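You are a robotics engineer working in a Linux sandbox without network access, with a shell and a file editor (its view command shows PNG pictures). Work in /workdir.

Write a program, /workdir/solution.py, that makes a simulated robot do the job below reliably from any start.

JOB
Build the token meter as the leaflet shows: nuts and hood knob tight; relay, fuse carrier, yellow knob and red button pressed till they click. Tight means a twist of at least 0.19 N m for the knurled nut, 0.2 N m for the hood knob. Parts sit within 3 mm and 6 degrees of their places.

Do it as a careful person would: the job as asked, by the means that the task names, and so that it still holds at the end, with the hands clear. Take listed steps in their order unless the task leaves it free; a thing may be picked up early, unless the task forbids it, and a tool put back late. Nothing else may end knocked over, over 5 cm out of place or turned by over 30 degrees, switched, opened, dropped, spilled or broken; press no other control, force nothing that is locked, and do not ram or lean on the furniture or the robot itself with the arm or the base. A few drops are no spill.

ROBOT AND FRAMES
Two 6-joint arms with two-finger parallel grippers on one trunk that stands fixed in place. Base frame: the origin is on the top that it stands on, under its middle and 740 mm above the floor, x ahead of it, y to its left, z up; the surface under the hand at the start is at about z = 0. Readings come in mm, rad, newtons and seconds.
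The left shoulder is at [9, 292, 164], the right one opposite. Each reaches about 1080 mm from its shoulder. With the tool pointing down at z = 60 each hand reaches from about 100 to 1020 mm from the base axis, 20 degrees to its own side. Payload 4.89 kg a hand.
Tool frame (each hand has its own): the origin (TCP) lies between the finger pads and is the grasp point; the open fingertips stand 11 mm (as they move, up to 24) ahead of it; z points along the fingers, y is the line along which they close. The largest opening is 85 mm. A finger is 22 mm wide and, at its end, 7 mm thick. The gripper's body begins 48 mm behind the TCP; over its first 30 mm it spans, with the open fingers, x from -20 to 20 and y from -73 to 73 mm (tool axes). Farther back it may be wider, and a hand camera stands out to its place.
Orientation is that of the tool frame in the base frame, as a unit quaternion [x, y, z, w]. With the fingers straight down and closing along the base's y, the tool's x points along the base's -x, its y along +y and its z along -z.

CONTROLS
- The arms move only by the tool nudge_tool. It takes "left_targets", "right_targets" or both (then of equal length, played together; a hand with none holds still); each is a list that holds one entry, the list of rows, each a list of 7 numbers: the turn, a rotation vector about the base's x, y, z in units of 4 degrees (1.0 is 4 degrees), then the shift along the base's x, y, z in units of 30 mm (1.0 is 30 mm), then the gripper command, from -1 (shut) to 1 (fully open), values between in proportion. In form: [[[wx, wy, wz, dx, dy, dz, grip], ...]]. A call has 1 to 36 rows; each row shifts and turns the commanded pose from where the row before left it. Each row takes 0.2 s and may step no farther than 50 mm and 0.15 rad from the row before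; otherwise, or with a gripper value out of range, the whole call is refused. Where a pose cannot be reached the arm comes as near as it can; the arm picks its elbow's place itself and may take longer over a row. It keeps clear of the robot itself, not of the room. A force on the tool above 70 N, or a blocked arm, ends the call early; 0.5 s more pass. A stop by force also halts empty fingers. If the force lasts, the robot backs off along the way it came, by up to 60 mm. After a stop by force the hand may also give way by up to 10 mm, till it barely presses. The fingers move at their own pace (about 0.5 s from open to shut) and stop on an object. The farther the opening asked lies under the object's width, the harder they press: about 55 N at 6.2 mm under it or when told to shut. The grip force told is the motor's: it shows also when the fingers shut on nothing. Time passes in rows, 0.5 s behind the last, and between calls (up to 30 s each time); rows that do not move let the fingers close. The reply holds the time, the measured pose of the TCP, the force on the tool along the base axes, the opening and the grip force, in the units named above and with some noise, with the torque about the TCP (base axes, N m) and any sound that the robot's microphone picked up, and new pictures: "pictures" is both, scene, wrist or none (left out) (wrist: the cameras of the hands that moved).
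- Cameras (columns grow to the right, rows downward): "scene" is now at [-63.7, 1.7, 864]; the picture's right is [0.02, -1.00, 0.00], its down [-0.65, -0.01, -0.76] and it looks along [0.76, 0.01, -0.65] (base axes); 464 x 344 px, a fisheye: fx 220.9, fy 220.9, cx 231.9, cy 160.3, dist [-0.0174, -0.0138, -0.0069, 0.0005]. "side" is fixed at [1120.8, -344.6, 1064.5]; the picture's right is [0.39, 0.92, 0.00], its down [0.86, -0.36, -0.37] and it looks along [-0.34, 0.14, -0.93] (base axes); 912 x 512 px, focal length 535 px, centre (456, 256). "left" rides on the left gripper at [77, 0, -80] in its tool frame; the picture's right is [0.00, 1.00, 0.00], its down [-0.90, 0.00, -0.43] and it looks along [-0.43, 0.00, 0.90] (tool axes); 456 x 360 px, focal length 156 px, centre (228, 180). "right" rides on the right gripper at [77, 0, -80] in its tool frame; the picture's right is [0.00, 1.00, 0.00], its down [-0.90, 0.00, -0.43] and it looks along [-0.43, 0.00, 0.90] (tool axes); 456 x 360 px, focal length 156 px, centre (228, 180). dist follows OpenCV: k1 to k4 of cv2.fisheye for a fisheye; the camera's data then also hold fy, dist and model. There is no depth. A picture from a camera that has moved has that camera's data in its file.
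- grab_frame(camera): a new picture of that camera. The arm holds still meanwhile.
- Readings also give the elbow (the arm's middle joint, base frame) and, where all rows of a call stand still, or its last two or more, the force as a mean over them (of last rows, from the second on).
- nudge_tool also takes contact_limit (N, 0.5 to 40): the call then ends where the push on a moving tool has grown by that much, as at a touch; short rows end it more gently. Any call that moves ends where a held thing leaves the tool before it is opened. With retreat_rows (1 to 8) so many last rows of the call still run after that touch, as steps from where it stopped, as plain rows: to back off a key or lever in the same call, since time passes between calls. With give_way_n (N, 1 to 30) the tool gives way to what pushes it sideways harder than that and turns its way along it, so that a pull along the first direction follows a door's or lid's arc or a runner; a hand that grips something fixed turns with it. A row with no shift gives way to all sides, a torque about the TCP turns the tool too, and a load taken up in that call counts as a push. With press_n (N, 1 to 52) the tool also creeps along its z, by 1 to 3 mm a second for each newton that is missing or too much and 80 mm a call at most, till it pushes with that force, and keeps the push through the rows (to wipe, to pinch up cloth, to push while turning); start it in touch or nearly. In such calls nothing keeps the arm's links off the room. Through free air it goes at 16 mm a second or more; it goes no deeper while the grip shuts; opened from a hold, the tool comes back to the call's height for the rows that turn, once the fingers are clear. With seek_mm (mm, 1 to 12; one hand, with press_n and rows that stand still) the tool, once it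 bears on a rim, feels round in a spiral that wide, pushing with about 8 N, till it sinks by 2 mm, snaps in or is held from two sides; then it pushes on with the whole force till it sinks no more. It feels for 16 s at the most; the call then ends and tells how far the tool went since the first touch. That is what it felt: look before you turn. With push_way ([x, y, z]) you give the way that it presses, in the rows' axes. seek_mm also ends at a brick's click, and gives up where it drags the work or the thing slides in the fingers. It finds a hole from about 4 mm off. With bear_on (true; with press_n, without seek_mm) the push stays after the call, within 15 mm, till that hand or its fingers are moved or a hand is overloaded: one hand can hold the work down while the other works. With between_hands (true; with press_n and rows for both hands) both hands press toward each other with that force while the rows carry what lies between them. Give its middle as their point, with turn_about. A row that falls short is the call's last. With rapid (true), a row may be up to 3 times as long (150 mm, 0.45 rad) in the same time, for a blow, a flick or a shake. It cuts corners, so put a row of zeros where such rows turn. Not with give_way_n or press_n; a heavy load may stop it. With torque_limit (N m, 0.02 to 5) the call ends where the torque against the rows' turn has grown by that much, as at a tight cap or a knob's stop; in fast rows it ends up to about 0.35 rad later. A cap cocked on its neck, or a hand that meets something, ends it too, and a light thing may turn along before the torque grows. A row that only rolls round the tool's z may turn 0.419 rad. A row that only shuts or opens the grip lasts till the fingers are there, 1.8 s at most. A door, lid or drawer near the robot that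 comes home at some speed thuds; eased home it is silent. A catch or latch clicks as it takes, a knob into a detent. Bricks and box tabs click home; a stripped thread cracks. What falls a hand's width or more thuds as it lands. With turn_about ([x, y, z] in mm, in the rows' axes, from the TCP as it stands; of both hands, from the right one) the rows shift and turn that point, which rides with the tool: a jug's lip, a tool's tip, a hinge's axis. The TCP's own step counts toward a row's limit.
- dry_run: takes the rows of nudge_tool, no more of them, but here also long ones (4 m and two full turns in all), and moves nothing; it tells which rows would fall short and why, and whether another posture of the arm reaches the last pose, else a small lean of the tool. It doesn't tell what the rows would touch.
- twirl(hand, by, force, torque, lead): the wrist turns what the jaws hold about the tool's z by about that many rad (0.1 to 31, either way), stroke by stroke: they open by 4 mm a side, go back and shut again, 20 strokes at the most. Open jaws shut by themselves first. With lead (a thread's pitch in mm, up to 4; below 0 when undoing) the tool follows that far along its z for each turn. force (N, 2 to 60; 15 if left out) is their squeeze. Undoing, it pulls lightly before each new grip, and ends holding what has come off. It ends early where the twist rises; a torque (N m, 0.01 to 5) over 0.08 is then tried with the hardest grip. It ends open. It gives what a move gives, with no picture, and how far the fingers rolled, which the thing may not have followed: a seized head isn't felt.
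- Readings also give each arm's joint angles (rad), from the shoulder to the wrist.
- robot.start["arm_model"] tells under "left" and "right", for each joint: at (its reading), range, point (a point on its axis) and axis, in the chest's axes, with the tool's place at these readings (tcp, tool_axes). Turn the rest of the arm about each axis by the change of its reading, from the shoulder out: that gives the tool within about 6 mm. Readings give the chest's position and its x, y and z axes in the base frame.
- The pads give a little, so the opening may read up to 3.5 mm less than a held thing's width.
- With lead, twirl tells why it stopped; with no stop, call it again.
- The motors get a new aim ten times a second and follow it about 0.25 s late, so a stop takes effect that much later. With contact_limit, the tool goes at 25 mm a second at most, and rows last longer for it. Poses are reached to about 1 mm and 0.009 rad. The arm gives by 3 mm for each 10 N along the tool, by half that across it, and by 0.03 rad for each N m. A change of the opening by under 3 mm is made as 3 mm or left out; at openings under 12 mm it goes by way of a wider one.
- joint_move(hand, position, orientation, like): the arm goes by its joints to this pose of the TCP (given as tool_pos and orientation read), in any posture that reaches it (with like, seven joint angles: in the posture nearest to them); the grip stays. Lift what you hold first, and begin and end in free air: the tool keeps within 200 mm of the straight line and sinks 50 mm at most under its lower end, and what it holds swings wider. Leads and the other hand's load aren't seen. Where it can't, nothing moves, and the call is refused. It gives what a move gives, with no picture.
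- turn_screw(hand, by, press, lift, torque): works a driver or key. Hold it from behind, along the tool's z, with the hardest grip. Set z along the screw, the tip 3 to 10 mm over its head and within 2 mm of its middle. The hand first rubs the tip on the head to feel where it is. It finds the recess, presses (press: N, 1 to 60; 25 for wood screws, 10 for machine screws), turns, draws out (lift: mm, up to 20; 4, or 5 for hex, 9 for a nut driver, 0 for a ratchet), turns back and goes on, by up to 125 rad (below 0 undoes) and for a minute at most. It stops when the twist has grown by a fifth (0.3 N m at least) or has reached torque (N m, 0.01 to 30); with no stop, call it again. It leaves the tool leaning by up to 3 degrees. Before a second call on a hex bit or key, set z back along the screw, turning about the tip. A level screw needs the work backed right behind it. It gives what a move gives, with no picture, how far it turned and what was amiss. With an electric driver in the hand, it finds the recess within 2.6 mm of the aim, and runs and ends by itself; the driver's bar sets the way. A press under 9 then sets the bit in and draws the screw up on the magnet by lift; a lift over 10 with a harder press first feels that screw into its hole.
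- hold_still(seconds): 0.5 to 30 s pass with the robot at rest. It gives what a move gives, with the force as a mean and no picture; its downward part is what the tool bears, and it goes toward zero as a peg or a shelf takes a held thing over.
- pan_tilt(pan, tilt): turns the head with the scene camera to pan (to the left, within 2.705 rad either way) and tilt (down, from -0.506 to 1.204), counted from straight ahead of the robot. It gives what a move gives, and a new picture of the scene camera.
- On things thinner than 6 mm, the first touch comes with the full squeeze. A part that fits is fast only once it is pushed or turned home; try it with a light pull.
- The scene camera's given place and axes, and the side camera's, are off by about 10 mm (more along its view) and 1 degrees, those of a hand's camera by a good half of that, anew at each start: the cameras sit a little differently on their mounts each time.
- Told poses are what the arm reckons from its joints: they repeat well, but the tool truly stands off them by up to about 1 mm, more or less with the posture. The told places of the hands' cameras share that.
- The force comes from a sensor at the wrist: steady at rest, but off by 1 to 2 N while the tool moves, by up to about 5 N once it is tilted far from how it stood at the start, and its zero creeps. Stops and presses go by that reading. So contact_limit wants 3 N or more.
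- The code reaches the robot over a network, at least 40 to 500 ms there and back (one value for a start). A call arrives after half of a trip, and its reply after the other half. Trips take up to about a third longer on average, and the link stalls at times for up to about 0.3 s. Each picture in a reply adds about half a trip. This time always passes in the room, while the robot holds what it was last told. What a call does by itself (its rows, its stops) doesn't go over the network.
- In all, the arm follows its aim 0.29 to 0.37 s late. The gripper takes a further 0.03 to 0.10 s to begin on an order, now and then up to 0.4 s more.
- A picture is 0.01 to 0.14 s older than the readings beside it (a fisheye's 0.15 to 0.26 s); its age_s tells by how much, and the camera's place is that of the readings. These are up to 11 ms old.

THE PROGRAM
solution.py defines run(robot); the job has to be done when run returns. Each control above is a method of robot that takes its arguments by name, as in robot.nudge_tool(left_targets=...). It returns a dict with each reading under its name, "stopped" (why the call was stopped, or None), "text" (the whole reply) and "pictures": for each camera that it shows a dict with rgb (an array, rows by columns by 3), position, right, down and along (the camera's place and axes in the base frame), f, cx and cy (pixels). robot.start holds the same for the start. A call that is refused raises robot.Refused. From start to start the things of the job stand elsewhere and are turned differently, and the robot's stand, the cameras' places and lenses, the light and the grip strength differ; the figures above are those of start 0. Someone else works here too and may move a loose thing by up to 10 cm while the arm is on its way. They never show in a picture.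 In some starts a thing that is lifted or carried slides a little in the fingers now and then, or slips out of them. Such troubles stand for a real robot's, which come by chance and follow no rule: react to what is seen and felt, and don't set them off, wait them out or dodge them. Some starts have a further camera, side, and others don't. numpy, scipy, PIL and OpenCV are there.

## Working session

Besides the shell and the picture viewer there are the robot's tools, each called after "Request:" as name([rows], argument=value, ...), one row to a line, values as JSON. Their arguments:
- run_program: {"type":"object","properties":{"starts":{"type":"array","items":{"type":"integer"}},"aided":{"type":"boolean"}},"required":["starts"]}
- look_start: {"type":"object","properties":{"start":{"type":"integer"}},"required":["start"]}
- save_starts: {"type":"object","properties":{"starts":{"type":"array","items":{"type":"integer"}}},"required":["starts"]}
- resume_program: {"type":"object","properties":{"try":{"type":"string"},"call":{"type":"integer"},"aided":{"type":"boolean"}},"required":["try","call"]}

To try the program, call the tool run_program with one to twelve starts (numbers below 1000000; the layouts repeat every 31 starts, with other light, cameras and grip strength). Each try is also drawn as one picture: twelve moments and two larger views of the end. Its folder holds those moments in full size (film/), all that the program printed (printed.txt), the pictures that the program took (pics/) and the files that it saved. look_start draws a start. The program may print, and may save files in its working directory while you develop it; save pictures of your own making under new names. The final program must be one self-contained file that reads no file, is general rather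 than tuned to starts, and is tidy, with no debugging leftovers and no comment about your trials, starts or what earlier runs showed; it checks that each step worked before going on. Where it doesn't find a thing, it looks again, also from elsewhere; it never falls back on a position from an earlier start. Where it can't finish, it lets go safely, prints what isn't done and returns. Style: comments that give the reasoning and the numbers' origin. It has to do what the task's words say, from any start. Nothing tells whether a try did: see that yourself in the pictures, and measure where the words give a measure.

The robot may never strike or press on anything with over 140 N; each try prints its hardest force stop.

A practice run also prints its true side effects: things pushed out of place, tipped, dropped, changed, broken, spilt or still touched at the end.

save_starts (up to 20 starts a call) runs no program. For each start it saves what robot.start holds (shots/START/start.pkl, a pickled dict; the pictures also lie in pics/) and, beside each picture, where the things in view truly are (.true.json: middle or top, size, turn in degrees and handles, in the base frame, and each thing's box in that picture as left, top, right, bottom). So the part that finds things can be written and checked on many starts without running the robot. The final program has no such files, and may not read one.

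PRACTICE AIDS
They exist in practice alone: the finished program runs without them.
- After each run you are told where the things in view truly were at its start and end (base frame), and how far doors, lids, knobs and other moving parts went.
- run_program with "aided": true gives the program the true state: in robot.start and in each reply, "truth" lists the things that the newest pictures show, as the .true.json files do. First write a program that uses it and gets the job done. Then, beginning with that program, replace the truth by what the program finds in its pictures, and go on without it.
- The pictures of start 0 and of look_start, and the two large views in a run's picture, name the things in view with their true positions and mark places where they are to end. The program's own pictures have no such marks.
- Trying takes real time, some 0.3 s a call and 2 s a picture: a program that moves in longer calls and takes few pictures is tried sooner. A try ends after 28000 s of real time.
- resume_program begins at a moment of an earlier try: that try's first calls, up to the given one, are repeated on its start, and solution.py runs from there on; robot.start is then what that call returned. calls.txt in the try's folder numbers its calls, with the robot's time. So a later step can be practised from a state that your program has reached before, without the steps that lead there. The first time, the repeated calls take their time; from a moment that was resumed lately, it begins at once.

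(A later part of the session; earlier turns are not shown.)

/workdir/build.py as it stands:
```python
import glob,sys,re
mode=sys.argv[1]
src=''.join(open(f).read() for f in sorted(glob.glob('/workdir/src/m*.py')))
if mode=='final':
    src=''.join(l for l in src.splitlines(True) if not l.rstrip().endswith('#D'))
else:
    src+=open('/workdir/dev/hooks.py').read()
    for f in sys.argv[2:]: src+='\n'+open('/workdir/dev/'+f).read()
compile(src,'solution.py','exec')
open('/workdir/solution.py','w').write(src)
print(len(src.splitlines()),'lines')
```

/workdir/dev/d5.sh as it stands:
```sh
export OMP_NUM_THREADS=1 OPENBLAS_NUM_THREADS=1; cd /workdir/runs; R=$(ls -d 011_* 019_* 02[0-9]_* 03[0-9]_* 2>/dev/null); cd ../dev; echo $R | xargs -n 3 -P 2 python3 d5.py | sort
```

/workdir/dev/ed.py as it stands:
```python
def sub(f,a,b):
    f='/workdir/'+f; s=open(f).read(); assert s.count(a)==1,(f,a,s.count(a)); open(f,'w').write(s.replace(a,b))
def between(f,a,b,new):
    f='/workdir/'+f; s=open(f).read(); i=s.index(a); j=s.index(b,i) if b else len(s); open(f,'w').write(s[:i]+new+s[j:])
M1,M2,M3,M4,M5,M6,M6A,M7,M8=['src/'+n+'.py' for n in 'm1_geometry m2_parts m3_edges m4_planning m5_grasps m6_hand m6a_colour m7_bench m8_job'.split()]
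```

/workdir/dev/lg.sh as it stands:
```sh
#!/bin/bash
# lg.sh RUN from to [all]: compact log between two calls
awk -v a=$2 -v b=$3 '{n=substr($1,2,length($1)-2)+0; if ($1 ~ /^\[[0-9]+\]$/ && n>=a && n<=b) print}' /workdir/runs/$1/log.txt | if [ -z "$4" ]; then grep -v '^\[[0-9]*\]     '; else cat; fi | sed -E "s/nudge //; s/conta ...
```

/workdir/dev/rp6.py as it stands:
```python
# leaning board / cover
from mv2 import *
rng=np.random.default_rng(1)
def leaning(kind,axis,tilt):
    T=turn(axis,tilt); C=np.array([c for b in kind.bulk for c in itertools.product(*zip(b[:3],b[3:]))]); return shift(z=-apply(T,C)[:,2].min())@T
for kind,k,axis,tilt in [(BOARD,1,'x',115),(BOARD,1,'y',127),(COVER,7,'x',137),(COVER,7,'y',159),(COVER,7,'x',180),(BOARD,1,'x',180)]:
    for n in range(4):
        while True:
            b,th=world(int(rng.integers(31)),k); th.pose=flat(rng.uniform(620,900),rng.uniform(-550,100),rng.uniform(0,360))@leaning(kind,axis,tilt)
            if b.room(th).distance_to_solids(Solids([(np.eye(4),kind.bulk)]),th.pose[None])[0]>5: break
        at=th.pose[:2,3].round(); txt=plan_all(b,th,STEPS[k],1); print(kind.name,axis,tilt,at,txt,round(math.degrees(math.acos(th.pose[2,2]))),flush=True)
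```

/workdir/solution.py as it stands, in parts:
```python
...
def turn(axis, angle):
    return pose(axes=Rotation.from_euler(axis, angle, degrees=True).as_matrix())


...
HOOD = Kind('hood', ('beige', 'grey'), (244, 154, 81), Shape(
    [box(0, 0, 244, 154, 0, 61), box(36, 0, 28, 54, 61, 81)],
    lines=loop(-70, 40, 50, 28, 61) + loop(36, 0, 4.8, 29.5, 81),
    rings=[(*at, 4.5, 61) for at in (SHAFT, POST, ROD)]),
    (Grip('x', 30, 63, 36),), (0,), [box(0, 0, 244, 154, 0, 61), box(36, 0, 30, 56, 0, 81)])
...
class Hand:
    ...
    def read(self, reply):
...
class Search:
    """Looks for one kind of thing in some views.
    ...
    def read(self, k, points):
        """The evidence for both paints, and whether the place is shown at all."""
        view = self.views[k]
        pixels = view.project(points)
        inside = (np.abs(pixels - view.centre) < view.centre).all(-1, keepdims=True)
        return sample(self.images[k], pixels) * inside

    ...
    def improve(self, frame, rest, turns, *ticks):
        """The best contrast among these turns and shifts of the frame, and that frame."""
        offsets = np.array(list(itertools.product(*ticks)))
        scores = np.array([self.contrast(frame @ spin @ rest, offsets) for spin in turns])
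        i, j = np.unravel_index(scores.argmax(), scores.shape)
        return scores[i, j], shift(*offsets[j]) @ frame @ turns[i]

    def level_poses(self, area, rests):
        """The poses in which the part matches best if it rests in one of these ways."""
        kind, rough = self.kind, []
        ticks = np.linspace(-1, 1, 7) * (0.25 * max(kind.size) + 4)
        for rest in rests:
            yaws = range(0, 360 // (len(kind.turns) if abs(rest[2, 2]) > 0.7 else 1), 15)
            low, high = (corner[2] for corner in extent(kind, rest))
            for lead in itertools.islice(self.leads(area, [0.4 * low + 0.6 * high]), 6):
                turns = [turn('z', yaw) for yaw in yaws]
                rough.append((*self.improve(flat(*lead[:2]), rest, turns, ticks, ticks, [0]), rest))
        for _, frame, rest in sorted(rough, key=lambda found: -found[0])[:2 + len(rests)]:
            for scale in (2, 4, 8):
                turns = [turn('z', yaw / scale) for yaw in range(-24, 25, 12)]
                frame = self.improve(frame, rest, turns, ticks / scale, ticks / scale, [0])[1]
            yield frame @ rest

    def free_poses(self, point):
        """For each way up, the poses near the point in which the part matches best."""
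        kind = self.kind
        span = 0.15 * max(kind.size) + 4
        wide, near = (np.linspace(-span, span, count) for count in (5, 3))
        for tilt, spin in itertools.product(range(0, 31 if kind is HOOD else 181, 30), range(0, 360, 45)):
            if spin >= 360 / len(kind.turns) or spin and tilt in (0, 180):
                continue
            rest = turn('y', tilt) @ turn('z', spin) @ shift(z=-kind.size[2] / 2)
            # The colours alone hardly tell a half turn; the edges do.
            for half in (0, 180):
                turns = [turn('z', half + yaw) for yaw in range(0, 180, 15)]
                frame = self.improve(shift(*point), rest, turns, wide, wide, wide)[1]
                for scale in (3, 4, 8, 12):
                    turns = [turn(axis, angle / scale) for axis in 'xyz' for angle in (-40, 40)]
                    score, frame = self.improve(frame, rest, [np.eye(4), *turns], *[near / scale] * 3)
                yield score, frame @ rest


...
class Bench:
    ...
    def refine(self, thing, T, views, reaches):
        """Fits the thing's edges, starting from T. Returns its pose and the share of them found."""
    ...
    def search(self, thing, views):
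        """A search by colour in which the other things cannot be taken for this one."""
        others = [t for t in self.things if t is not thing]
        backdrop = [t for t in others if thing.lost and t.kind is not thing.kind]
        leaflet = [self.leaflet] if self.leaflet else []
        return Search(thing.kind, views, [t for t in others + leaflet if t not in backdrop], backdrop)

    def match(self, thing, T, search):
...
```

```bash
cd /workdir && python3 build.py final && awk 'length>100 {print FILENAME": "FNR": "$0}' solution.py; python3 -m pyflakes solution.py 2>&1 | head; python3 - <<'E'
import re,ast
s=open('/workdir/solution.py').read(); t=ast.parse(s)
names=[n.name for n in ast.walk(t) if isinstance(n,(ast.FunctionDef,ast.ClassDef))]+[x.id for n in t.body if isinstance(n,ast.Assign) for tg in n.targets for x in ast.walk(tg) if isinstance(x,ast.Name)]
print([n for n in set(names) if len(re.findall(r'\b'+n+r'\b',s))<2])
E
```

```text
2058 lines
solution.py: 1293:             turns, leads = [turn('z', yaw) for yaw in yaws], self.leads(area, [0.4 * low + 0.6 * high])
solution.py: 1308:         for tilt, spin in itertools.product(range(0, 31 if kind is HOOD else 181, 30), range(0, 360, 45)):
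solution.py: 1318:                     score, frame = self.improve(frame, rest, [np.eye(4), *turns], *[near / scale] * 3)
solution.py: 1400:         return Search(thing.kind, views, [t for t in others + leaflet if t not in backdrop], backdrop)
solution.py: 1679:         # The plate and the hood side by side look a little like it, so the first match must be good.
solution.py: 1771:         T, share = bench.refine(thing, thing.pose, views, (9, 6, 4, 3, 2, 1.5) if on_mat else (3, 2))
python3.13: No module named pyflakes
['run', '__post_init__']
```

```bash
cd /workdir/dev && python3 - <<'E'
from ed import *
sub(M6A,'''            turns, leads = [turn('z', yaw) for yaw in yaws], self.leads(area, [0.4 * low + 0.6 * high])
''','''            turns = [turn('z', yaw) for yaw in yaws]
            leads = self.leads(area, [0.4 * low + 0.6 * high])
''')
sub(M6A,'''        for tilt, spin in itertools.product(range(0, 31 if kind is HOOD else 181, 30), range(0, 360, 45)):
''','''        tilts = range(0, 31 if kind is HOOD else 181, 30)
        for tilt, spin in itertools.product(tilts, range(0, 360, 45)):
''')
sub(M6A,'''                    turns = [turn(axis, angle / scale) for axis in 'xyz' for angle in (-40, 40)]
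                    score, frame = self.improve(frame, rest, [np.eye(4), *turns], *[near / scale] * 3)
''','''                    turns = [turn(axis, angle / scale) for axis in 'xyz' for angle in (-40, 40)]
                    ticks = [near / scale] * 3
                    score, frame = self.improve(frame, rest, [np.eye(4), *turns], *ticks)
''')
sub(M7,'''        leaflet = [self.leaflet] if self.leaflet else []
        return Search(thing.kind, views, [t for t in others + leaflet if t not in backdrop], backdrop)
''','''        blanked = [t for t in (*others, self.leaflet) if t and t not in backdrop]
        return Search(thing.kind, views, blanked, backdrop)
''')
sub(M8,"# The plate and the hood side by side look a little like it, so the first match must be good.","# The plate and the hood side by side look a little like it, so an early match must be good.")
sub(M8,'''        T, share = bench.refine(thing, thing.pose, views, (9, 6, 4, 3, 2, 1.5) if on_mat else (3, 2))
''','''        reaches = (9, 6, 4, 3, 2, 1.5) if on_mat else (3, 2)
        T, share = bench.refine(thing, thing.pose, views, reaches)
''')
E
cd .. && python3 build.py final && awk 'length>100 {print FILENAME": "FNR": "$0}' solution.py; python3 build.py dev
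rm -rf src_ctx9; cp -r src src_ctx9; df -h /workdir | tail -1
```

```text
2062 lines
2141 lines
/dev/vda        252G  5.6G   76G   7% /
```

Request:
run_program(starts=[120,121,122,123,124,125,126,127,128,129,130,131])

```text
start 120: the program ran to its end; ended at 2709 s after 963 calls; force stops 0; side effects: none; picture: runs/023_start120/film.png
truly, at the start (base frame, mm): timer board middle [786.0, -482.0, 13.0], turned 171.0 degrees; transformer middle [957.0, -494.0, 16.0], turned -44.0 degrees; token track middle [634.0, -648.0, 12.0], turned 132.0 degrees; gauge rail middle [901.0, -395.0, 6.0], turned -104.0 degrees; round magnet middle [936.0, -76.0, 9.0], turned -164.0 degrees; track cover middle [927.0, -176.0, 9.0], turned 84.0 degrees; cash cup middle [954.0, -408.0, 20.0], turned -82.0 degrees; meter hood middle [677.0, 150.0, 41.0], turned 168.0 degrees; relay middle [652.0, -409.0, 10.0], turned 91.0 degrees; fuse carrier middle [843.0, -626.0, 6.0], turned 136.0 degrees; knurled nut middle [976.0, 34.0, 8.0], turned -16.0 degrees; knurled nut middle [849.0, -89.0, 8.0], turned -170.0 degrees; hood knob middle [870.0, 199.0, 9.0], turned -166.0 degrees; minutes knob middle [867.0, -512.0, 9.0], turned 115.0 degrees; return button middle [1006.0, 172.0, 9.0], turned 166.0 degrees; meter leaflet middle [498.0, -262.0, 133.0], turned 89.0 degrees
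truly, at the end (base frame, mm): timer board middle [745.0, -320.0, 29.0], turned 90.0 degrees; transformer middle [827.0, -340.0, 24.0], turned 90.0 degrees; token track middle [748.0, -195.0, 20.0], turned 90.0 degrees; gauge rail middle [760.0, -203.0, 25.0], turned -90.0 degrees; round magnet middle [739.0, -183.0, 22.0], turned -76.0 degrees; track cover middle [746.0, -195.0, 41.0], turned 90.0 degrees; cash cup middle [827.0, -189.0, 28.0], turned -90.0 degrees; meter hood middle [785.0, -249.0, 49.0], turned 90.0 degrees; relay middle [827.0, -295.0, 24.0], turned 90.0 degrees; fuse carrier middle [827.0, -258.0, 23.0], turned -91.0 degrees; knurled nut middle [755.0, -235.0, 43.0], turned 11.0 degrees; knurled nut middle [739.0, -155.0, 43.0], turned -90.0 degrees; hood knob middle [785.0, -275.0, 78.0], turned -78.0 degrees; minutes knob middle [785.0, -338.0, 80.0], turned -158.0 degrees; return button middle [788.0, -150.0, 80.0], turned -102.0 degrees; meter leaflet middle [498.0, -262.0, 133.0], turned 89.0 degrees
transformer: the part slipped out of the right hand
relay: the relay does not click
fuse carrier: the fuse carrier does not click
fuse carrier: the fuse carrier has slid in the fingers
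track cover: the track cover has slid in the fingers
knurled nut: the part slipped out of the left hand
The token meter is built.

start 121: the program ran to its end; ended at 1829 s after 699 calls; force stops 0; side effects: none; picture: runs/023_start121/film.png
truly, at the start (base frame, mm): timer board middle [789.0, -486.0, 13.0], turned -75.0 degrees; transformer middle [976.0, -313.0, 16.0], turned -96.0 degrees; token track middle [916.0, -456.0, 12.0], turned -105.0 degrees; gauge rail middle [888.0, -328.0, 6.0], turned -142.0 degrees; round magnet middle [856.0, 27.0, 9.0], turned 132.0 degrees; track cover middle [948.0, -65.0, 9.0], turned -127.0 degrees; cash cup middle [766.0, -361.0, 20.0], turned -126.0 degrees; meter hood middle [704.0, 233.0, 41.0], turned 35.0 degrees; relay middle [679.0, -357.0, 10.0], turned -5.0 degrees; fuse carrier middle [658.0, -282.0, 6.0], turned 17.0 degrees; knurled nut middle [944.0, -167.0, 8.0], turned -112.0 degrees; knurled nut middle [929.0, 181.0, 8.0], turned 4.0 degrees; hood knob middle [810.0, 57.0, 9.0], turned 113.0 degrees; minutes knob middle [670.0, -467.0, 9.0], turned -138.0 degrees; return button middle [997.0, 259.0, 9.0], turned -65.0 degrees; meter leaflet middle [507.0, -241.0, 133.0], turned 88.0 degrees
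truly, at the end (base frame, mm): timer board middle [745.0, -221.0, 29.0], turned 90.0 degrees; transformer middle [827.0, -241.0, 24.0], turned 90.0 degrees; token track middle [746.0, -96.0, 20.0], turned 90.0 degrees; gauge rail middle [758.0, -103.0, 25.0], turned -90.0 degrees; round magnet middle [738.0, -83.0, 22.0], turned -147.0 degrees; track cover middle [746.0, -95.0, 41.0], turned -90.0 degrees; cash cup middle [826.0, -89.0, 28.0], turned -90.0 degrees; meter hood middle [785.0, -151.0, 49.0], turned 90.0 degrees; relay middle [827.0, -195.0, 24.0], turned 90.0 degrees; fuse carrier middle [827.0, -158.0, 23.0], turned 90.0 degrees; knurled nut middle [739.0, -55.0, 43.0], turned -16.0 degrees; knurled nut middle [755.0, -135.0, 43.0], turned 99.0 degrees; hood knob middle [785.0, -175.0, 78.0], turned -150.0 degrees; minutes knob middle [785.0, -238.0, 80.0], turned -36.0 degrees; return button middle [788.0, -50.0, 80.0], turned 11.0 degrees; meter leaflet middle [507.0, -241.0, 133.0], turned 88.0 degrees
The token meter is built.

start 122: the program ran to its end; ended at 1894 s after 787 calls; force stops 0; side effects: none; picture: runs/023_start122/film.png
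truly, at the start (base frame, mm): timer board middle [500.0, -528.0, 13.0], turned -164.0 degrees; transformer middle [886.0, -474.0, 16.0], turned -44.0 degrees; token track middle [709.0, -669.0, 12.0], turned -18.0 degrees; gauge rail middle [920.0, -299.0, 6.0], turned -46.0 degrees; round magnet middle [782.0, -444.0, 9.0], turned 57.0 degrees; track cover middle [935.0, -118.0, 9.0], turned -164.0 degrees; cash cup middle [848.0, -632.0, 20.0], turned 154.0 degrees; meter hood middle [686.0, 154.0, 41.0], turned 77.0 degrees; relay middle [669.0, -452.0, 10.0], turned -62.0 degrees; fuse carrier middle [899.0, -539.0, 6.0], turned -69.0 degrees; knurled nut middle [961.0, -44.0, 8.0], turned -40.0 degrees; knurled nut middle [759.0, -57.0, 8.0], turned 51.0 degrees; hood knob middle [657.0, -118.0, 9.0], turned -23.0 degrees; minutes knob middle [824.0, -456.0, 9.0], turned -147.0 degrees; return button middle [916.0, 40.0, 9.0], turned 134.0 degrees; meter leaflet middle [488.0, -245.0, 133.0], turned 86.0 degrees
truly, at the end (base frame, mm): timer board middle [746.0, -321.0, 29.0], turned 90.0 degrees; transformer middle [827.0, -341.0, 24.0], turned 90.0 degrees; token track middle [748.0, -196.0, 20.0], turned 90.0 degrees; gauge rail middle [761.0, -203.0, 25.0], turned -90.0 degrees; round magnet middle [739.0, -184.0, 22.0], turned 139.0 degrees; track cover middle [748.0, -196.0, 41.0], turned -90.0 degrees; cash cup middle [828.0, -188.0, 28.0], turned 90.0 degrees; meter hood middle [786.0, -250.0, 49.0], turned 90.0 degrees; relay middle [827.0, -295.0, 24.0], turned 90.0 degrees; fuse carrier middle [827.0, -258.0, 23.0], turned 90.0 degrees; knurled nut middle [739.0, -155.0, 43.0], turned 51.0 degrees; knurled nut middle [755.0, -235.0, 43.0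], turned 132.0 degrees; hood knob middle [785.0, -275.0, 78.0], turned 43.0 degrees; minutes knob middle [785.0, -338.0, 80.0], turned -37.0 degrees; return button middle [788.0, -150.0, 80.0], turned -136.0 degrees; meter leaflet middle [488.0, -245.0, 133.0], turned 86.0 degrees
The token meter is built.

start 123: the program ran to its end; ended at 4441 s after 1221 calls; force stops 1, the hardest at 72 N; side effects: none; picture: runs/023_start123/film.png
truly, at the start (base frame, mm): timer board middle [580.0, -651.0, 13.0], turned 85.0 degrees; transformer middle [805.0, -496.0, 16.0], turned 165.0 degrees; token track middle [939.0, -434.0, 12.0], turned 73.0 degrees; gauge rail middle [762.0, -88.0, 6.0], turned -75.0 degrees; round magnet middle [752.0, -444.0, 9.0], turned 75.0 degrees; track cover middle [946.0, -246.0, 9.0], turned 124.0 degrees; cash cup middle [918.0, -568.0, 20.0], turned -82.0 degrees; meter hood middle [783.0, 96.0, 41.0], turned -127.0 degrees; relay middle [779.0, -552.0, 10.0], turned 93.0 degrees; fuse carrier middle [809.0, -647.0, 6.0], turned -105.0 degrees; knurled nut middle [915.0, -145.0, 8.0], turned 8.0 degrees; knurled nut middle [987.0, -89.0, 8.0], turned 20.0 degrees; hood knob middle [1004.0, 19.0, 9.0], turned 8.0 degrees; minutes knob middle [982.0, -656.0, 9.0], turned 94.0 degrees; return button middle [886.0, -85.0, 9.0], turned -92.0 degrees; meter leaflet middle [495.0, -304.0, 133.0], turned 90.0 degrees
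truly, at the end (base frame, mm): timer board middle [747.0, -320.0, 29.0], turned 91.0 degrees; transformer middle [828.0, -340.0, 24.0], turned 90.0 degrees; token track middle [749.0, -196.0, 20.0], turned 90.0 degrees; gauge rail middle [761.0, -203.0, 25.0], turned -90.0 degrees; round magnet middle [740.0, -184.0, 22.0], turned 147.0 degrees; track cover middle [749.0, -196.0, 41.0], turned 90.0 degrees; cash cup middle [828.0, -189.0, 28.0], turned -90.0 degrees; meter hood middle [786.0, -250.0, 49.0], turned 90.0 degrees; relay middle [828.0, -295.0, 24.0], turned -90.0 degrees; fuse carrier middle [828.0, -258.0, 23.0], turned -90.0 degrees; knurled nut middle [740.0, -155.0, 43.0], turned -8.0 degrees; knurled nut middle [756.0, -235.0, 43.0], turned 120.0 degrees; hood knob middle [786.0, -275.0, 78.0], turned 78.0 degrees; minutes knob middle [786.0, -338.0, 80.0], turned 167.0 degrees; return button middle [789.0, -150.0, 80.0], turned -23.0 degrees; meter leaflet middle [495.0, -304.0, 133.0], turned 90.0 degrees
transformer: the part slipped out of the right hand
relay: the relay does not click
fuse carrier: the fuse carrier does not click
fuse carrier: the part slipped out of the right hand
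knurled nut: the fingers met something over the knurled nut
knurled nut: the fingers met something over the knurled nut
knurled nut: the fingers met something over the knurled nut
knurled nut: the fingers met something over the knurled nut
knurled nut: the fingers met something over the knurled nut
red button: the fingers met something over the red button
red button: the fingers met something over the red button
red button: stopped in row 2 (right hand): the force on the tool passed its limit at 72 N (the readings are from after the stop); the commanded pose is now the measured one
The token meter is built.

start 124: the program ran to its end; ended at 2776 s after 789 calls; force stops 0; side effects: none; picture: runs/023_start124/film.png
truly, at the start (base frame, mm): timer board middle [723.0, -383.0, 13.0], turned 101.0 degrees; transformer middle [847.0, -331.0, 16.0], turned 103.0 degrees; token track middle [899.0, -547.0, 12.0], turned 51.0 degrees; gauge rail middle [930.0, -172.0, 6.0], turned -4.0 degrees; round magnet middle [943.0, -371.0, 9.0], turned 0.0 degrees; track cover middle [970.0, -89.0, 9.0], turned 89.0 degrees; cash cup middle [717.0, -526.0, 20.0], turned -177.0 degrees; meter hood middle [830.0, 85.0, 41.0], turned -3.0 degrees; relay middle [913.0, -449.0, 10.0], turned -85.0 degrees; fuse carrier middle [831.0, -405.0, 6.0], turned -115.0 degrees; knurled nut middle [665.0, -10.0, 8.0], turned -143.0 degrees; knurled nut middle [632.0, -134.0, 8.0], turned 57.0 degrees; hood knob middle [828.0, 209.0, 9.0], turned 165.0 degrees; minutes knob middle [601.0, -546.0, 9.0], turned 175.0 degrees; return button middle [742.0, 229.0, 9.0], turned -81.0 degrees; meter leaflet middle [486.0, -231.0, 133.0], turned 86.0 degrees
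truly, at the end (base frame, mm): timer board middle [744.0, -220.0, 29.0], turned 90.0 degrees; transformer middle [825.0, -240.0, 24.0], turned -89.0 degrees; token track middle [745.0, -95.0, 20.0], turned 90.0 degrees; gauge rail middle [757.0, -102.0, 25.0], turned -90.0 degrees; round magnet middle [737.0, -83.0, 22.0], turned 96.0 degrees; track cover middle [745.0, -95.0, 41.0], turned 90.0 degrees; cash cup middle [825.0, -88.0, 28.0], turned -90.0 degrees; meter hood middle [783.0, -150.0, 49.0], turned 90.0 degrees; relay middle [826.0, -195.0, 24.0], turned 90.0 degrees; fuse carrier middle [826.0, -158.0, 23.0], turned 90.0 degrees; knurled nut middle [754.0, -135.0, 43.0], turned -41.0 degrees; knurled nut middle [738.0, -55.0, 43.0], turned 93.0 degrees; hood knob middle [784.0, -175.0, 78.0], turned -117.0 degrees; minutes knob middle [784.0, -238.0, 80.0], turned -85.0 degrees; return button middle [787.0, -50.0, 80.0], turned 29.0 degrees
token track: the token track has slid in the fingers
gauge rail: the part slipped out of the right hand
cash cup: the cash cup has slid in the fingers
cash cup: the cash cup has slid in the fingers
The token meter is built.

start 125: the program ran to its end; ended at 1979 s after 702 calls; force stops 0; side effects: none; picture: runs/023_start125/film.png
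truly, at the start (base frame, mm): timer board middle [600.0, -607.0, 13.0], turned -33.0 degrees; transformer middle [735.0, -441.0, 16.0], turned -1.0 degrees; token track middle [952.0, -261.0, 12.0], turned -56.0 degrees; gauge rail middle [803.0, -448.0, 6.0], turned 98.0 degrees; round magnet middle [642.0, -170.0, 9.0], turned 35.0 degrees; track cover middle [952.0, -164.0, 9.0], turned 172.0 degrees; cash cup middle [772.0, -705.0, 20.0], turned -115.0 degrees; meter hood middle [700.0, 128.0, 41.0], turned 42.0 degrees; relay middle [933.0, -518.0, 10.0], turned 160.0 degrees; fuse carrier middle [860.0, -530.0, 6.0], turned -71.0 degrees; knurled nut middle [870.0, 177.0, 8.0], turned -179.0 degrees; knurled nut middle [891.0, 43.0, 8.0], turned -81.0 degrees; hood knob middle [913.0, -8.0, 9.0], turned 38.0 degrees; minutes knob middle [787.0, -581.0, 9.0], turned -49.0 degrees; return button middle [986.0, -99.0, 9.0], turned 167.0 degrees; meter leaflet middle [484.0, -291.0, 133.0], turned 81.0 degrees
truly, at the end (base frame, mm): timer board middle [745.0, -319.0, 29.0], turned 90.0 degrees; transformer middle [827.0, -339.0, 24.0], turned -89.0 degrees; token track middle [746.0, -195.0, 20.0], turned 90.0 degrees; gauge rail middle [758.0, -201.0, 25.0], turned 91.0 degrees; round magnet middle [737.0, -183.0, 22.0], turned 99.0 degrees; track cover middle [747.0, -194.0, 41.0], turned 91.0 degrees; cash cup middle [826.0, -187.0, 28.0], turned -89.0 degrees; meter hood middle [784.0, -249.0, 49.0], turned 90.0 degrees; relay middle [827.0, -294.0, 24.0], turned 90.0 degrees; fuse carrier middle [827.0, -257.0, 23.0], turned 90.0 degrees; knurled nut middle [738.0, -154.0, 43.0], turned -94.0 degrees; knurled nut middle [754.0, -234.0, 43.0],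 turned -6.0 degrees; hood knob middle [785.0, -274.0, 78.0], turned -118.0 degrees; minutes knob middle [785.0, -337.0, 80.0], turned 59.0 degrees; return button middle [787.0, -149.0, 80.0], turned -124.0 degrees; meter leaflet middle [484.0, -291.0, 133.0], turned 81.0 degrees
hood knob: the fingers closed to 14.9 mm on the hood knob
The token meter is built.

start 126: the program ran to its end; ended at 2273 s after 887 calls; force stops 0; side effects: none; picture: runs/023_start126/film.png
truly, at the start (base frame, mm): timer board middle [812.0, -546.0, 13.0], turned -149.0 degrees; transformer middle [669.0, -593.0, 16.0], turned -37.0 degrees; token track middle [902.0, -409.0, 12.0], turned 68.0 degrees; gauge rail middle [637.0, -230.0, 6.0], turned -136.0 degrees; round magnet middle [1002.0, 35.0, 9.0], turned -119.0 degrees; track cover middle [922.0, -61.0, 9.0], turned 105.0 degrees; cash cup middle [815.0, -675.0, 20.0], turned 81.0 degrees; meter hood middle [631.0, 173.0, 41.0], turned -60.0 degrees; relay middle [685.0, -381.0, 10.0], turned -149.0 degrees; fuse carrier middle [914.0, -187.0, 6.0], turned 11.0 degrees; knurled nut middle [967.0, 150.0, 8.0], turned 38.0 degrees; knurled nut middle [860.0, 10.0, 8.0], turned 91.0 degrees; hood knob middle [929.0, 202.0, 9.0], turned -17.0 degrees; minutes knob middle [916.0, -287.0, 9.0], turned 51.0 degrees; return button middle [801.0, 130.0, 9.0], turned -91.0 degrees; meter leaflet middle [473.0, -225.0, 133.0], turned 88.0 degrees
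truly, at the end (base frame, mm): timer board middle [744.0, -271.0, 29.0], turned 90.0 degrees; transformer middle [827.0, -290.0, 24.0], turned 90.0 degrees; token track middle [747.0, -145.0, 20.0], turned 90.0 degrees; gauge rail middle [758.0, -152.0, 25.0], turned -91.0 degrees; round magnet middle [738.0, -133.0, 22.0], turned -37.0 degrees; track cover middle [746.0, -146.0, 41.0], turned 90.0 degrees; cash cup middle [826.0, -139.0, 28.0], turned 90.0 degrees; meter hood middle [784.0, -201.0, 49.0], turned 91.0 degrees; relay middle [827.0, -245.0, 24.0], turned 90.0 degrees; fuse carrier middle [826.0, -208.0, 23.0], turned -90.0 degrees; knurled nut middle [738.0, -106.0, 43.0], turned 106.0 degrees; knurled nut middle [754.0, -186.0, 43.0], turned 165.0 degrees; hood knob middle [784.0, -226.0, 78.0], turned 70.0 degrees; minutes knob middle [785.0, -289.0, 80.0], turned 138.0 degrees; return button middle [787.0, -101.0, 80.0], turned -7.0 degrees
fuse carrier: the fuse carrier is not where it was seen
fuse carrier: the fuse carrier does not click
The token meter is built.

start 127: the program ran to its end; ended at 1855 s after 708 calls; force stops 0; side effects: none; picture: runs/023_start127/film.png
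truly, at the start (base frame, mm): timer board middle [729.0, -417.0, 13.0], turned 52.0 degrees; transformer middle [867.0, -540.0, 16.0], turned 18.0 degrees; token track middle [981.0, -433.0, 12.0], turned 73.0 degrees; gauge rail middle [663.0, -150.0, 6.0], turned -104.0 degrees; round magnet middle [944.0, -56.0, 9.0], turned 124.0 degrees; track cover middle [917.0, -155.0, 9.0], turned 92.0 degrees; cash cup middle [840.0, -412.0, 20.0], turned 144.0 degrees; meter hood middle [717.0, 186.0, 41.0], turned -175.0 degrees; relay middle [652.0, -333.0, 10.0], turned -14.0 degrees; fuse carrier middle [924.0, -338.0, 6.0], turned 148.0 degrees; knurled nut middle [912.0, 313.0, 8.0], turned -81.0 degrees; knurled nut middle [712.0, 14.0, 8.0], turned -137.0 degrees; hood knob middle [868.0, 29.0, 9.0], turned 123.0 degrees; minutes knob middle [777.0, -549.0, 9.0], turned 13.0 degrees; return button middle [977.0, 8.0, 9.0], turned -160.0 degrees; meter leaflet middle [501.0, -279.0, 133.0], turned 90.0 degrees
truly, at the end (base frame, mm): timer board middle [745.0, -220.0, 29.0], turned 90.0 degrees; transformer middle [827.0, -240.0, 24.0], turned -90.0 degrees; token track middle [746.0, -96.0, 20.0], turned 90.0 degrees; gauge rail middle [758.0, -104.0, 25.0], turned -90.0 degrees; round magnet middle [737.0, -84.0, 22.0], turned -143.0 degrees; track cover middle [745.0, -95.0, 41.0], turned 90.0 degrees; cash cup middle [825.0, -88.0, 28.0], turned 90.0 degrees; meter hood middle [784.0, -150.0, 49.0], turned 90.0 degrees; relay middle [826.0, -195.0, 24.0], turned 90.0 degrees; fuse carrier middle [826.0, -158.0, 23.0], turned 90.0 degrees; knurled nut middle [738.0, -55.0, 43.0], turned 3.0 degrees; knurled nut middle [754.0, -135.0, 43.0], turned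 -50.0 degrees; hood knob middle [784.0, -175.0, 78.0], turned -139.0 degrees; minutes knob middle [784.0, -238.0, 80.0], turned 112.0 degrees; return button middle [787.0, -50.0, 80.0], turned -76.0 degrees; meter leaflet middle [501.0, -279.0, 133.0], turned 90.0 degrees
relay: the relay does not click
The token meter is built.

start 128: the program ran to its end; ended at 2358 s after 838 calls; force stops 0; side effects: none; picture: runs/023_start128/film.png
truly, at the start (base frame, mm): timer board middle [754.0, -533.0, 13.0], turned -113.0 degrees; transformer middle [856.0, -520.0, 16.0], turned -101.0 degrees; token track middle [975.0, -260.0, 12.0], turned 29.0 degrees; gauge rail middle [796.0, -319.0, 6.0], turned 89.0 degrees; round magnet middle [749.0, 56.0, 9.0], turned -144.0 degrees; track cover middle [969.0, -117.0, 9.0], turned -154.0 degrees; cash cup middle [906.0, -365.0, 20.0], turned 98.0 degrees; meter hood middle [831.0, 240.0, 41.0], turned 89.0 degrees; relay middle [704.0, -349.0, 10.0], turned -82.0 degrees; fuse carrier middle [670.0, -153.0, 6.0], turned 169.0 degrees; knurled nut middle [972.0, 22.0, 8.0], turned 73.0 degrees; knurled nut middle [984.0, 155.0, 8.0], turned -133.0 degrees; hood knob middle [702.0, 24.0, 9.0], turned 148.0 degrees; minutes knob middle [851.0, -375.0, 9.0], turned 90.0 degrees; return button middle [939.0, 311.0, 9.0], turned 73.0 degrees; meter leaflet middle [490.0, -244.0, 133.0], turned 89.0 degrees
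truly, at the end (base frame, mm): timer board middle [744.0, -220.0, 29.0], turned 90.0 degrees; transformer middle [826.0, -241.0, 24.0], turned -90.0 degrees; token track middle [746.0, -97.0, 20.0], turned 90.0 degrees; gauge rail middle [759.0, -104.0, 25.0], turned 90.0 degrees; round magnet middle [737.0, -84.0, 22.0], turned -55.0 degrees; track cover middle [746.0, -96.0, 41.0], turned -90.0 degrees; cash cup middle [825.0, -89.0, 28.0], turned 90.0 degrees; meter hood middle [784.0, -151.0, 49.0], turned 90.0 degrees; relay middle [826.0, -196.0, 24.0], turned -90.0 degrees; fuse carrier middle [826.0, -159.0, 23.0], turned 90.0 degrees; knurled nut middle [754.0, -136.0, 43.0], turned 136.0 degrees; knurled nut middle [738.0, -56.0, 43.0], turned -33.0 degrees; hood knob middle [784.0, -176.0, 78.0], turned -113.0 degrees; minutes knob middle [784.0, -239.0, 80.0], turned 170.0 degrees; return button middle [787.0, -51.0, 80.0], turned 147.0 degrees; meter leaflet middle [490.0, -244.0, 133.0], turned 89.0 degrees
relay: the fingers closed to 14.4 mm on the relay
relay: the relay does not click
The token meter is built.

start 129: the program ran to its end; ended at 4188 s after 1159 calls; force stops 0; side effects: tm lock on the floor; picture: runs/023_start129/film.png
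truly, at the start (base frame, mm): timer board middle [692.0, -493.0, 13.0], turned 67.0 degrees; transformer middle [875.0, -503.0, 16.0], turned 163.0 degrees; token track middle [786.0, -480.0, 12.0], turned 101.0 degrees; gauge rail middle [924.0, -87.0, 6.0], turned -162.0 degrees; round magnet middle [923.0, -460.0, 9.0], turned -178.0 degrees; track cover middle [943.0, -297.0, 9.0], turned -11.0 degrees; cash cup middle [877.0, -616.0, 20.0], turned 129.0 degrees; meter hood middle [726.0, 26.0, 41.0], turned -101.0 degrees; relay middle [951.0, -505.0, 10.0], turned 80.0 degrees; fuse carrier middle [636.0, -314.0, 6.0], turned 33.0 degrees; knurled nut middle [640.0, -240.0, 8.0], turned 119.0 degrees; knurled nut middle [917.0, 14.0, 8.0], turned -44.0 degrees; hood knob middle [861.0, 43.0, 9.0], turned -147.0 degrees; minutes knob middle [670.0, -599.0, 9.0], turned -118.0 degrees; return button middle [969.0, -138.0, 9.0], turned -113.0 degrees; meter leaflet middle [490.0, -274.0, 133.0], turned 94.0 degrees
truly, at the end (base frame, mm): timer board middle [745.0, -319.0, 29.0], turned 90.0 degrees; transformer middle [827.0, -339.0, 24.0], turned -90.0 degrees; token track middle [747.0, -195.0, 20.0], turned 90.0 degrees; gauge rail middle [759.0, -202.0, 25.0], turned -89.0 degrees; round magnet middle [738.0, -183.0, 22.0], turned -106.0 degrees; track cover middle [747.0, -194.0, 41.0], turned -89.0 degrees; cash cup middle [827.0, -188.0, 28.0], turned 91.0 degrees; meter hood middle [785.0, -249.0, 49.0], turned 90.0 degrees; relay middle [827.0, -294.0, 24.0], turned 90.0 degrees; fuse carrier middle [827.0, -257.0, 23.0], turned -90.0 degrees; knurled nut middle [755.0, -234.0, 43.0], turned -143.0 degrees; knurled nut middle [739.0, -155.0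, 43.0], turned 28.0 degrees; hood knob middle [759.0, 1106.0, -726.0], turned 24.0 degrees; minutes knob middle [670.0, -599.0, 9.0], turned -118.0 degrees; return button middle [908.0, -252.0, 9.0], turned -47.0 degrees; meter leaflet middle [492.0, -251.0, 133.0], turned 92.0 degrees
relay: the relay does not click
fuse carrier: the fuse carrier does not click
hood knob: the part slipped out of the right hand
hood knob: the part slipped out of the left hand
hood knob: the hood knob was not found
hood knob: the hood knob was not found
hood knob: the hood knob was not found
hood knob: the hood knob was not found
hood knob: the hood knob was not found
hood knob: the hood knob was not found
Stopped: the hood knob could not be fitted. Not fitted: hood knob, red button, yellow knob

start 130: the program ran to its end; ended at 3725 s after 1246 calls; force stops 0; side effects: none; picture: runs/023_start130/film.png
truly, at the start (base frame, mm): timer board middle [922.0, -349.0, 13.0], turned 179.0 degrees; transformer middle [813.0, -549.0, 16.0], turned 62.0 degrees; token track middle [792.0, -331.0, 12.0], turned 17.0 degrees; gauge rail middle [905.0, -192.0, 6.0], turned -125.0 degrees; track cover middle [979.0, 51.0, 9.0], turned -75.0 degrees; cash cup middle [916.0, -549.0, 20.0], turned 82.0 degrees; meter hood middle [692.0, 220.0, 41.0], turned -17.0 degrees; relay middle [983.0, -451.0, 10.0], turned -180.0 degrees; fuse carrier middle [666.0, -186.0, 6.0], turned 47.0 degrees; knurled nut middle [991.0, -42.0, 8.0], turned -76.0 degrees; knurled nut middle [873.0, 66.0, 8.0], turned -157.0 degrees; hood knob middle [643.0, -88.0, 9.0], turned -84.0 degrees; minutes knob middle [658.0, -347.0, 9.0], turned -119.0 degrees; return button middle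 [917.0, 237.0, 9.0], turned 16.0 degrees; meter leaflet middle [501.0, -237.0, 133.0], turned 89.0 degrees
truly, at the end (base frame, mm): timer board middle [746.0, -221.0, 29.0], turned 90.0 degrees; transformer middle [828.0, -242.0, 24.0], turned 90.0 degrees; token track middle [748.0, -97.0, 20.0], turned 90.0 degrees; gauge rail middle [760.0, -104.0, 25.0], turned -90.0 degrees; track cover middle [747.0, -96.0, 41.0], turned -89.0 degrees; cash cup middle [827.0, -90.0, 28.0], turned 90.0 degrees; meter hood middle [786.0, -152.0, 49.0], turned 90.0 degrees; relay middle [828.0, -196.0, 24.0], turned 90.0 degrees; fuse carrier middle [827.0, -159.0, 23.0], turned -89.0 degrees; knurled nut middle [755.0, -136.0, 43.0], turned 15.0 degrees; knurled nut middle [739.0, -56.0, 43.0], turned -72.0 degrees; hood knob middle [785.0, -176.0, 78.0], turned -40.0 degrees; minutes knob middle [786.0, -239.0, 80.0], turned -28.0 degrees; return button middle [788.0, -51.0, 80.0], turned 134.0 degrees
transformer: the part slipped out of the right hand
fuse carrier: the fuse carrier does not click
fuse carrier: the fingers met something over the fuse carrier
fuse carrier: the fingers met something over the fuse carrier
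fuse carrier: the fingers met something over the fuse carrier
fuse carrier: the fingers met something over the fuse carrier
red button: the part slipped out of the left hand
hood: the part slipped out of the left hand
red button: the red button does not go into its seat
The token meter is built.

start 131: the program ran to its end; ended at 2317 s after 775 calls; force stops 0; side effects: none; picture: runs/023_start131/film.png
truly, at the start (base frame, mm): timer board middle [732.0, -498.0, 13.0], turned -29.0 degrees; transformer middle [935.0, -358.0, 16.0], turned -31.0 degrees; token track middle [917.0, -588.0, 12.0], turned -66.0 degrees; gauge rail middle [975.0, -89.0, 6.0], turned -157.0 degrees; round magnet middle [927.0, -116.0, 9.0], turned 32.0 degrees; track cover middle [956.0, 44.0, 9.0], turned 88.0 degrees; cash cup middle [668.0, -607.0, 20.0], turned -122.0 degrees; meter hood middle [720.0, 125.0, 41.0], turned -59.0 degrees; relay middle [637.0, -514.0, 10.0], turned -59.0 degrees; fuse carrier middle [762.0, -359.0, 6.0], turned 66.0 degrees; knurled nut middle [894.0, 254.0, 8.0], turned -52.0 degrees; knurled nut middle [949.0, -296.0, 8.0], turned -6.0 degrees; hood knob middle [917.0, 158.0, 9.0], turned 31.0 degrees; minutes knob middle [715.0, -363.0, 9.0], turned 95.0 degrees; return button middle [899.0, 111.0, 9.0], turned -167.0 degrees; meter leaflet middle [474.0, -277.0, 133.0], turned 84.0 degrees
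truly, at the end (base frame, mm): timer board middle [746.0, -270.0, 29.0], turned 90.0 degrees; transformer middle [827.0, -290.0, 24.0], turned 90.0 degrees; token track middle [748.0, -145.0, 20.0], turned 90.0 degrees; gauge rail middle [761.0, -152.0, 25.0], turned -90.0 degrees; round magnet middle [739.0, -133.0, 22.0], turned 135.0 degrees; track cover middle [748.0, -145.0, 41.0], turned 90.0 degrees; cash cup middle [828.0, -138.0, 28.0], turned -90.0 degrees; meter hood middle [786.0, -199.0, 49.0], turned 90.0 degrees; relay middle [828.0, -245.0, 24.0], turned -90.0 degrees; fuse carrier middle [828.0, -208.0, 23.0], turned 89.0 degrees; knurled nut middle [740.0, -105.0, 43.0], turned 18.0 degrees; knurled nut middle [756.0, -185.0, 43.0], turned 92.0 degrees; hood knob middle [786.0, -225.0, 78.0], turned 130.0 degrees; minutes knob middle [785.0, -288.0, 80.0], turned 147.0 degrees; return button middle [789.0, -100.0, 80.0], turned -89.0 degrees; meter leaflet middle [474.0, -277.0, 133.0], turned 84.0 degrees
relay: the relay does not click
The token meter is built.
```

```bash
cd /workdir/dev
grep -n "TROUBLE" ../runs/023_start129/log.txt | cut -c1-120 | head -5; C=$(grep "TROUBLE the part slipped" ../runs/023_start129/log.txt | head -1 | sed -E 's/^\[([0-9]+)\].*/\1/'); ./lg.sh 023_start129 $((C-12)) $((C+45)) all | grep -v "lead\|meter \[" | cut -c1-160
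```

```text
300:[133] TROUBLE the relay does not click
470:[258] TROUBLE the fuse carrier does not click
1130:[715] TROUBLE the part slipped out of the right hand
1167:[740] TROUBLE the part slipped out of the left hand
1287:[811] TROUBLE the hood knob was not found
[703] r 8 t 1934.2 [785.5, -212.4, 135.7] F [-0.1, 1.4, -1.0] gap 37.2 0.0 
[704] r 4 {pic} t 1935.8 [847.1, -216.0, 145.0] F [-0.6, 2.1, -0.3] gap 85.1 0.1 
[704] part hood [ 0.76 -0.46 -0.05] 0.87
[704] STEP 12 hood knob
[705] r 12 {pic} t 1939.0 [622.6, 19.3, 179.1] F [0.0, 1.4, -0.3] gap 85.1 0.0 
[705] recognise hood knob 2.02 [ 0.21 -0.12 0. -0. -0. 0. ]
[705] plan hood knob right 0 26.6 True 10.0 [580.65 22.52 -0. 0. -0. 0. ] [ 785.22 -273.74 69. 0. 0. 90.06]
[706] r 5 {pic} t 1940.9 [642.8, 19.8, 77.8] F [-0.3, 1.5, -0.1] gap 85.1 0.1 
[706] close [ 0.19 -0. -0.03 0. -0. 0.01] 0.88
[707] r 2 t 1942.3 [642.7, 19.8, 77.8] F [-0.2, 1.7, -0.6] gap 57.2 0.1 
[708] r 10 {pic} t 1945.1 [577.8, 19.4, 68.6] F [-0.2, 2.0, -0.5] gap 57.2 0.0 
[708] above [ 0.03 -0.09 -0.02 0. -0. 0.03] 0.87
[709] r 1 t 1946.3 [577.8, 19.4, 68.6] F [-0.2, 1.8, -0.3] gap 37.2 0.1 
[710] r 1 t 1947.2 [580.0, 21.8, 68.4] F [-0.4, 1.8, -0.2] gap 37.2 0.1 
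[711] r 1 t 1948.2 [580.8, 22.7, 68.2] F [-0.9, 1.9, -0.4] gap 37.2 0.2 
[712] r 20 {'cl': 5} t 1952.9 [581.1, 22.2, 28.7] F [-0.7, 1.7, -0.4] gap 37.2 0.0 
[713] r 2 {pic} t 1954.3 [581.1, 22.2, 28.7] F [-0.6, 1.8, -0.2] gap 26.4 64.2 
[714] r 8 {'cl': 8} t 1956.7 [580.6, 22.2, 68.8] F [-0.2, 2.0, -0.7] gap 26.4 64.8 
[715] r 24 {pic} t 1958.7 [603.2, -10.1, 137.6] F [-0.3, 2.3, -0.8] gap 12.8 0.0 the held thing left the tool ['heard: thud']
[715] resync (320.6196507651722, 80.3034705525767)
[715] TROUBLE the part slipped out of the right hand
[716] r 16 {pic} t 1962.7 [830.1, -249.5, 180.3] F [0.0, 2.0, -0.2] gap 84.7 0.0 
[717] r 17 {pic} t 1966.9 [785.3, -237.5, 120.2] F [-0.3, 1.8, -0.4] gap 84.7 0.0 
[718] r 32 {pic} t 1974.1 [785.0, -261.3, 120.1] F [-0.6, 1.9, -0.4] gap 84.7 0.0 
[719] r 36 t 1982.1 [745.2, -229.2, 137.5] F [0.0, 1.6, -1.0] gap 84.7 0.0 
[720] r 6 {pic} t 1984.0 [740.7, -225.5, 140.3] F [0.2, 1.5, -0.3] gap 84.7 0.0 
[721] r 27 {pic} t 1991.2 [646.1, -12.8, 184.9] F [-0.2, 1.4, -0.1] gap 84.7 0.0 
[722] r 4 {pic} t 1992.8 [652.3, -52.7, 135.1] F [-0.8, 1.8, -0.5] gap 84.7 0.0 
[723] r 5 {pic} t 1994.6 [652.2, 27.4, 134.7] F [-0.2, 1.2, -0.2] gap 84.7 0.1 
[724] r 12 {pic} t 1998.0 [764.1, -10.9, 69.6] F [1.1, 1.0, 1.1] gap 84.7 0.2 
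[725] r 19 {pic} t 2002.6 [723.3, 30.2, 69.0] F [1.5, 1.6, 0.5] gap 84.7 0.2 
[726] r 13 {pic} t 2006.0 [687.8, 10.1, 69.3] F [-0.2, 2.6, -1.9] gap 84.7 0.0 
[727] r 36 t 2014.1 [714.3, -39.0, 122.6] F [-1.4, 1.6, -2.0] gap 84.7 0.1 
[728] r 13 {pic} t 2017.4 [721.1, -50.9, 69.2] F [-1.7, 2.1, -2.1] gap 84.7 0.0 
[728] trace [725. -8.09 8.5 ] 4
[728] hole [0.06]
[728] hole [0.43]
[728] identify hood knob 2.21 [722.92 -9.11 0.07 0. -0. 102.97] [-1. 0. 0.]
[728] plan hood knob left 45 26.6 False 10.0 [724.94 -17.89 13.37 -78.72 62.65 78.72] [760. -70. 0. -0. -0. -90.]
[729] r 25 t 2028.5 [554.6, -603.5, 338.6] F [-0.7, 1.9, -0.5] gap 84.7 0.1 
[730] l 27 {pic} t 2035.5 [707.1, 70.9, 32.6] F [1.8, 0.2, 0.0] gap 85.1 0.1 
[730] close [ 0.13 -0.7 -0.43 0.58 0. 0. ] 0.55
[731] l 2 t 2037.1 [707.1, 70.9, 32.6] F [1.8, 0.4, -0.4] gap 57.2 0.2 
[732] l 11 {pic} t 2040.2 [722.1, 9.3, 65.7] F [2.2, 0.5, -0.1] gap 57.2 0.1 
[732] above [ 0.04 0.13 -0.11 -0.25 0. -0. ] 0.68
[733] l 1 t 2041.9 [722.1, 9.3, 65.7] F [1.9, 0.6, -0.1] gap 36.3 0.0 
[734] l 1 t 2042.8 [720.9, 6.0, 65.4] F [2.1, 0.7, -0.6] gap 36.3 0.0 
[735] l 1 t 2043.8 [719.8, 5.2, 66.1] F [2.2, 0.5, -0.3] gap 36.3 0.1 
[736] l 1 t 2044.7 [720.8, 5.1, 65.4] F [2.2, 0.0, 0.2] gap 36.3 0.0 
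[737] l 20 {'cl': 5} t 2049.4 [720.2, 5.9, 25.9] F [2.4, 0.6, -0.4] gap 36.3 0.1 
[738] l 2 {pic} t 2050.8 [720.2, 5.9, 25.9] F [2.3, 0.3, 0.2] gap 26.4 64.8 
[739] l 8 {'cl': 8} t 2053.2 [720.0, 6.1, 66.0] F [2.1, 1.4, -1.0] gap 26.4 64.6 
[740] l 36 t 2055.9 [729.5, -8.5, 75.2] F [1.8, 0.6, 0.1] gap 14.3 0.0 the held thing left the tool 
[740] resync (57.50079358555562, 143.69452589254436)
[740] TROUBLE the part slipped out of the left hand
[741] l 10 {'cl': 15} t 2058.6 [729.6, -8.6, 125.5] F [1.8, 0.8, -0.7] gap 14.3 0.0 ['heard: thud, thud']
[742] l 23 t 2064.0 [500.1, 450.8, 379.2] F [-0.3, -0.7, 0.3] gap 14.3 0.1 
[743] r 16 {pic} t 2068.0 [824.7, -251.7, 178.6] F [-0.2, 1.3, -0.2] gap 84.7 0.1 
[744] r 17 {pic} t 2072.2 [779.8, -239.7, 119.3] F [-0.2, 1.1, -0.1] gap 84.7 0.2 
[745] r 32 {pic} t 2079.4 [780.0, -264.2, 119.1] F [-0.6, 1.9, -0.3] gap 84.7 0.1 
[746] r 36 t 2087.4 [740.2, -231.7, 137.3] F [-0.4, 1.5, -0.3] gap 84.7 0.0 
[747] r 6 {pic} t 2089.4 [735.5, -227.8, 139.0] F [0.1, 1.8, -0.3] gap 84.7 0.0 
[748] r 27 {pic} t 2096.3 [768.0, -27.9, 184.5] F [-0.7, 1.4, -0.4] gap 84.7 0.1 
[748] resync (8.190649785565826, 0.19847820387380408)
[749] r 18 {pic} t 2100.7 [731.7, -13.5, 135.8] F [0.3, 1.5, -0.4] gap 84.7 0.0 
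[750] r 32 {pic} t 2107.9 [731.4, -34.7, 135.9] F [-0.1, 1.7, -0.1] gap 84.7 0.1 
[751] r 22 {pic} t 2113.4 [759.0, -117.8, 100.4] F [0.9, 1.1, 1.5] gap 84.7 0.1 
[752] r 23 {pic} t 2118.8 [738.7, -115.9, 98.7] F [1.9, 0.5, 1.0] gap 84.7 0.0 
[753] r 14 {pic} t 2122.4 [688.3, -88.2, 44.4] F [-0.7, 1.6, -0.4] gap 84.7 0.2 
[754] r 36 t 2130.4 [726.6, -114.1, 123.1] F [-2.2, 2.1, -2.4] gap 84.7 0.1 
[755] r 13 {pic} t 2133.7 [737.3, -121.6, 97.7] F [-2.4, 2.3, -2.5] gap 84.7 0.1 
[755] trace [ 736.61 -117.82 8.5 ] 4
[755] hole [0.68 0.01]
[755] hole []
[755] identify hood knob 0.4 [ 721.96 -124.26 -0. -0. 0. -111.65] [ 0. 0. -1.]
[756] r 15 {pic} t 2141.2 [771.3, -120.1, 97.9] F [0.1, 1.0, 0.6] gap 84.7 0.1 
[757] r 30 {pic} t 2148.1 [768.9, -117.3, 97.9] F [2.2, 0.9, 1.4] gap 84.7 0.1 
[758] r 14 {pic} t 2151.6 [750.6, -107.7, 100.5] F [-0.6, 1.8, -1.1] gap 84.7 0.1 
[759] r 36 t 2159.7 [767.7, -118.1, 123.2] F [-1.1, 2.3, -0.8] gap 84.7 0.2 
[760] r 7 {pic} t 2161.8 [769.2, -119.2, 98.0] F [-0.9, 1.8, -0.5] gap 84.7 0.0 
[760] trace [ 768.61 -117.82 8.5 ] 4
[760] hole []
[760] hole []
[760] identify hood knob 0.25 [ 782.09 -128.37 0.01 0. 0. -127.4 ] [ 0. 0. -1.]
```

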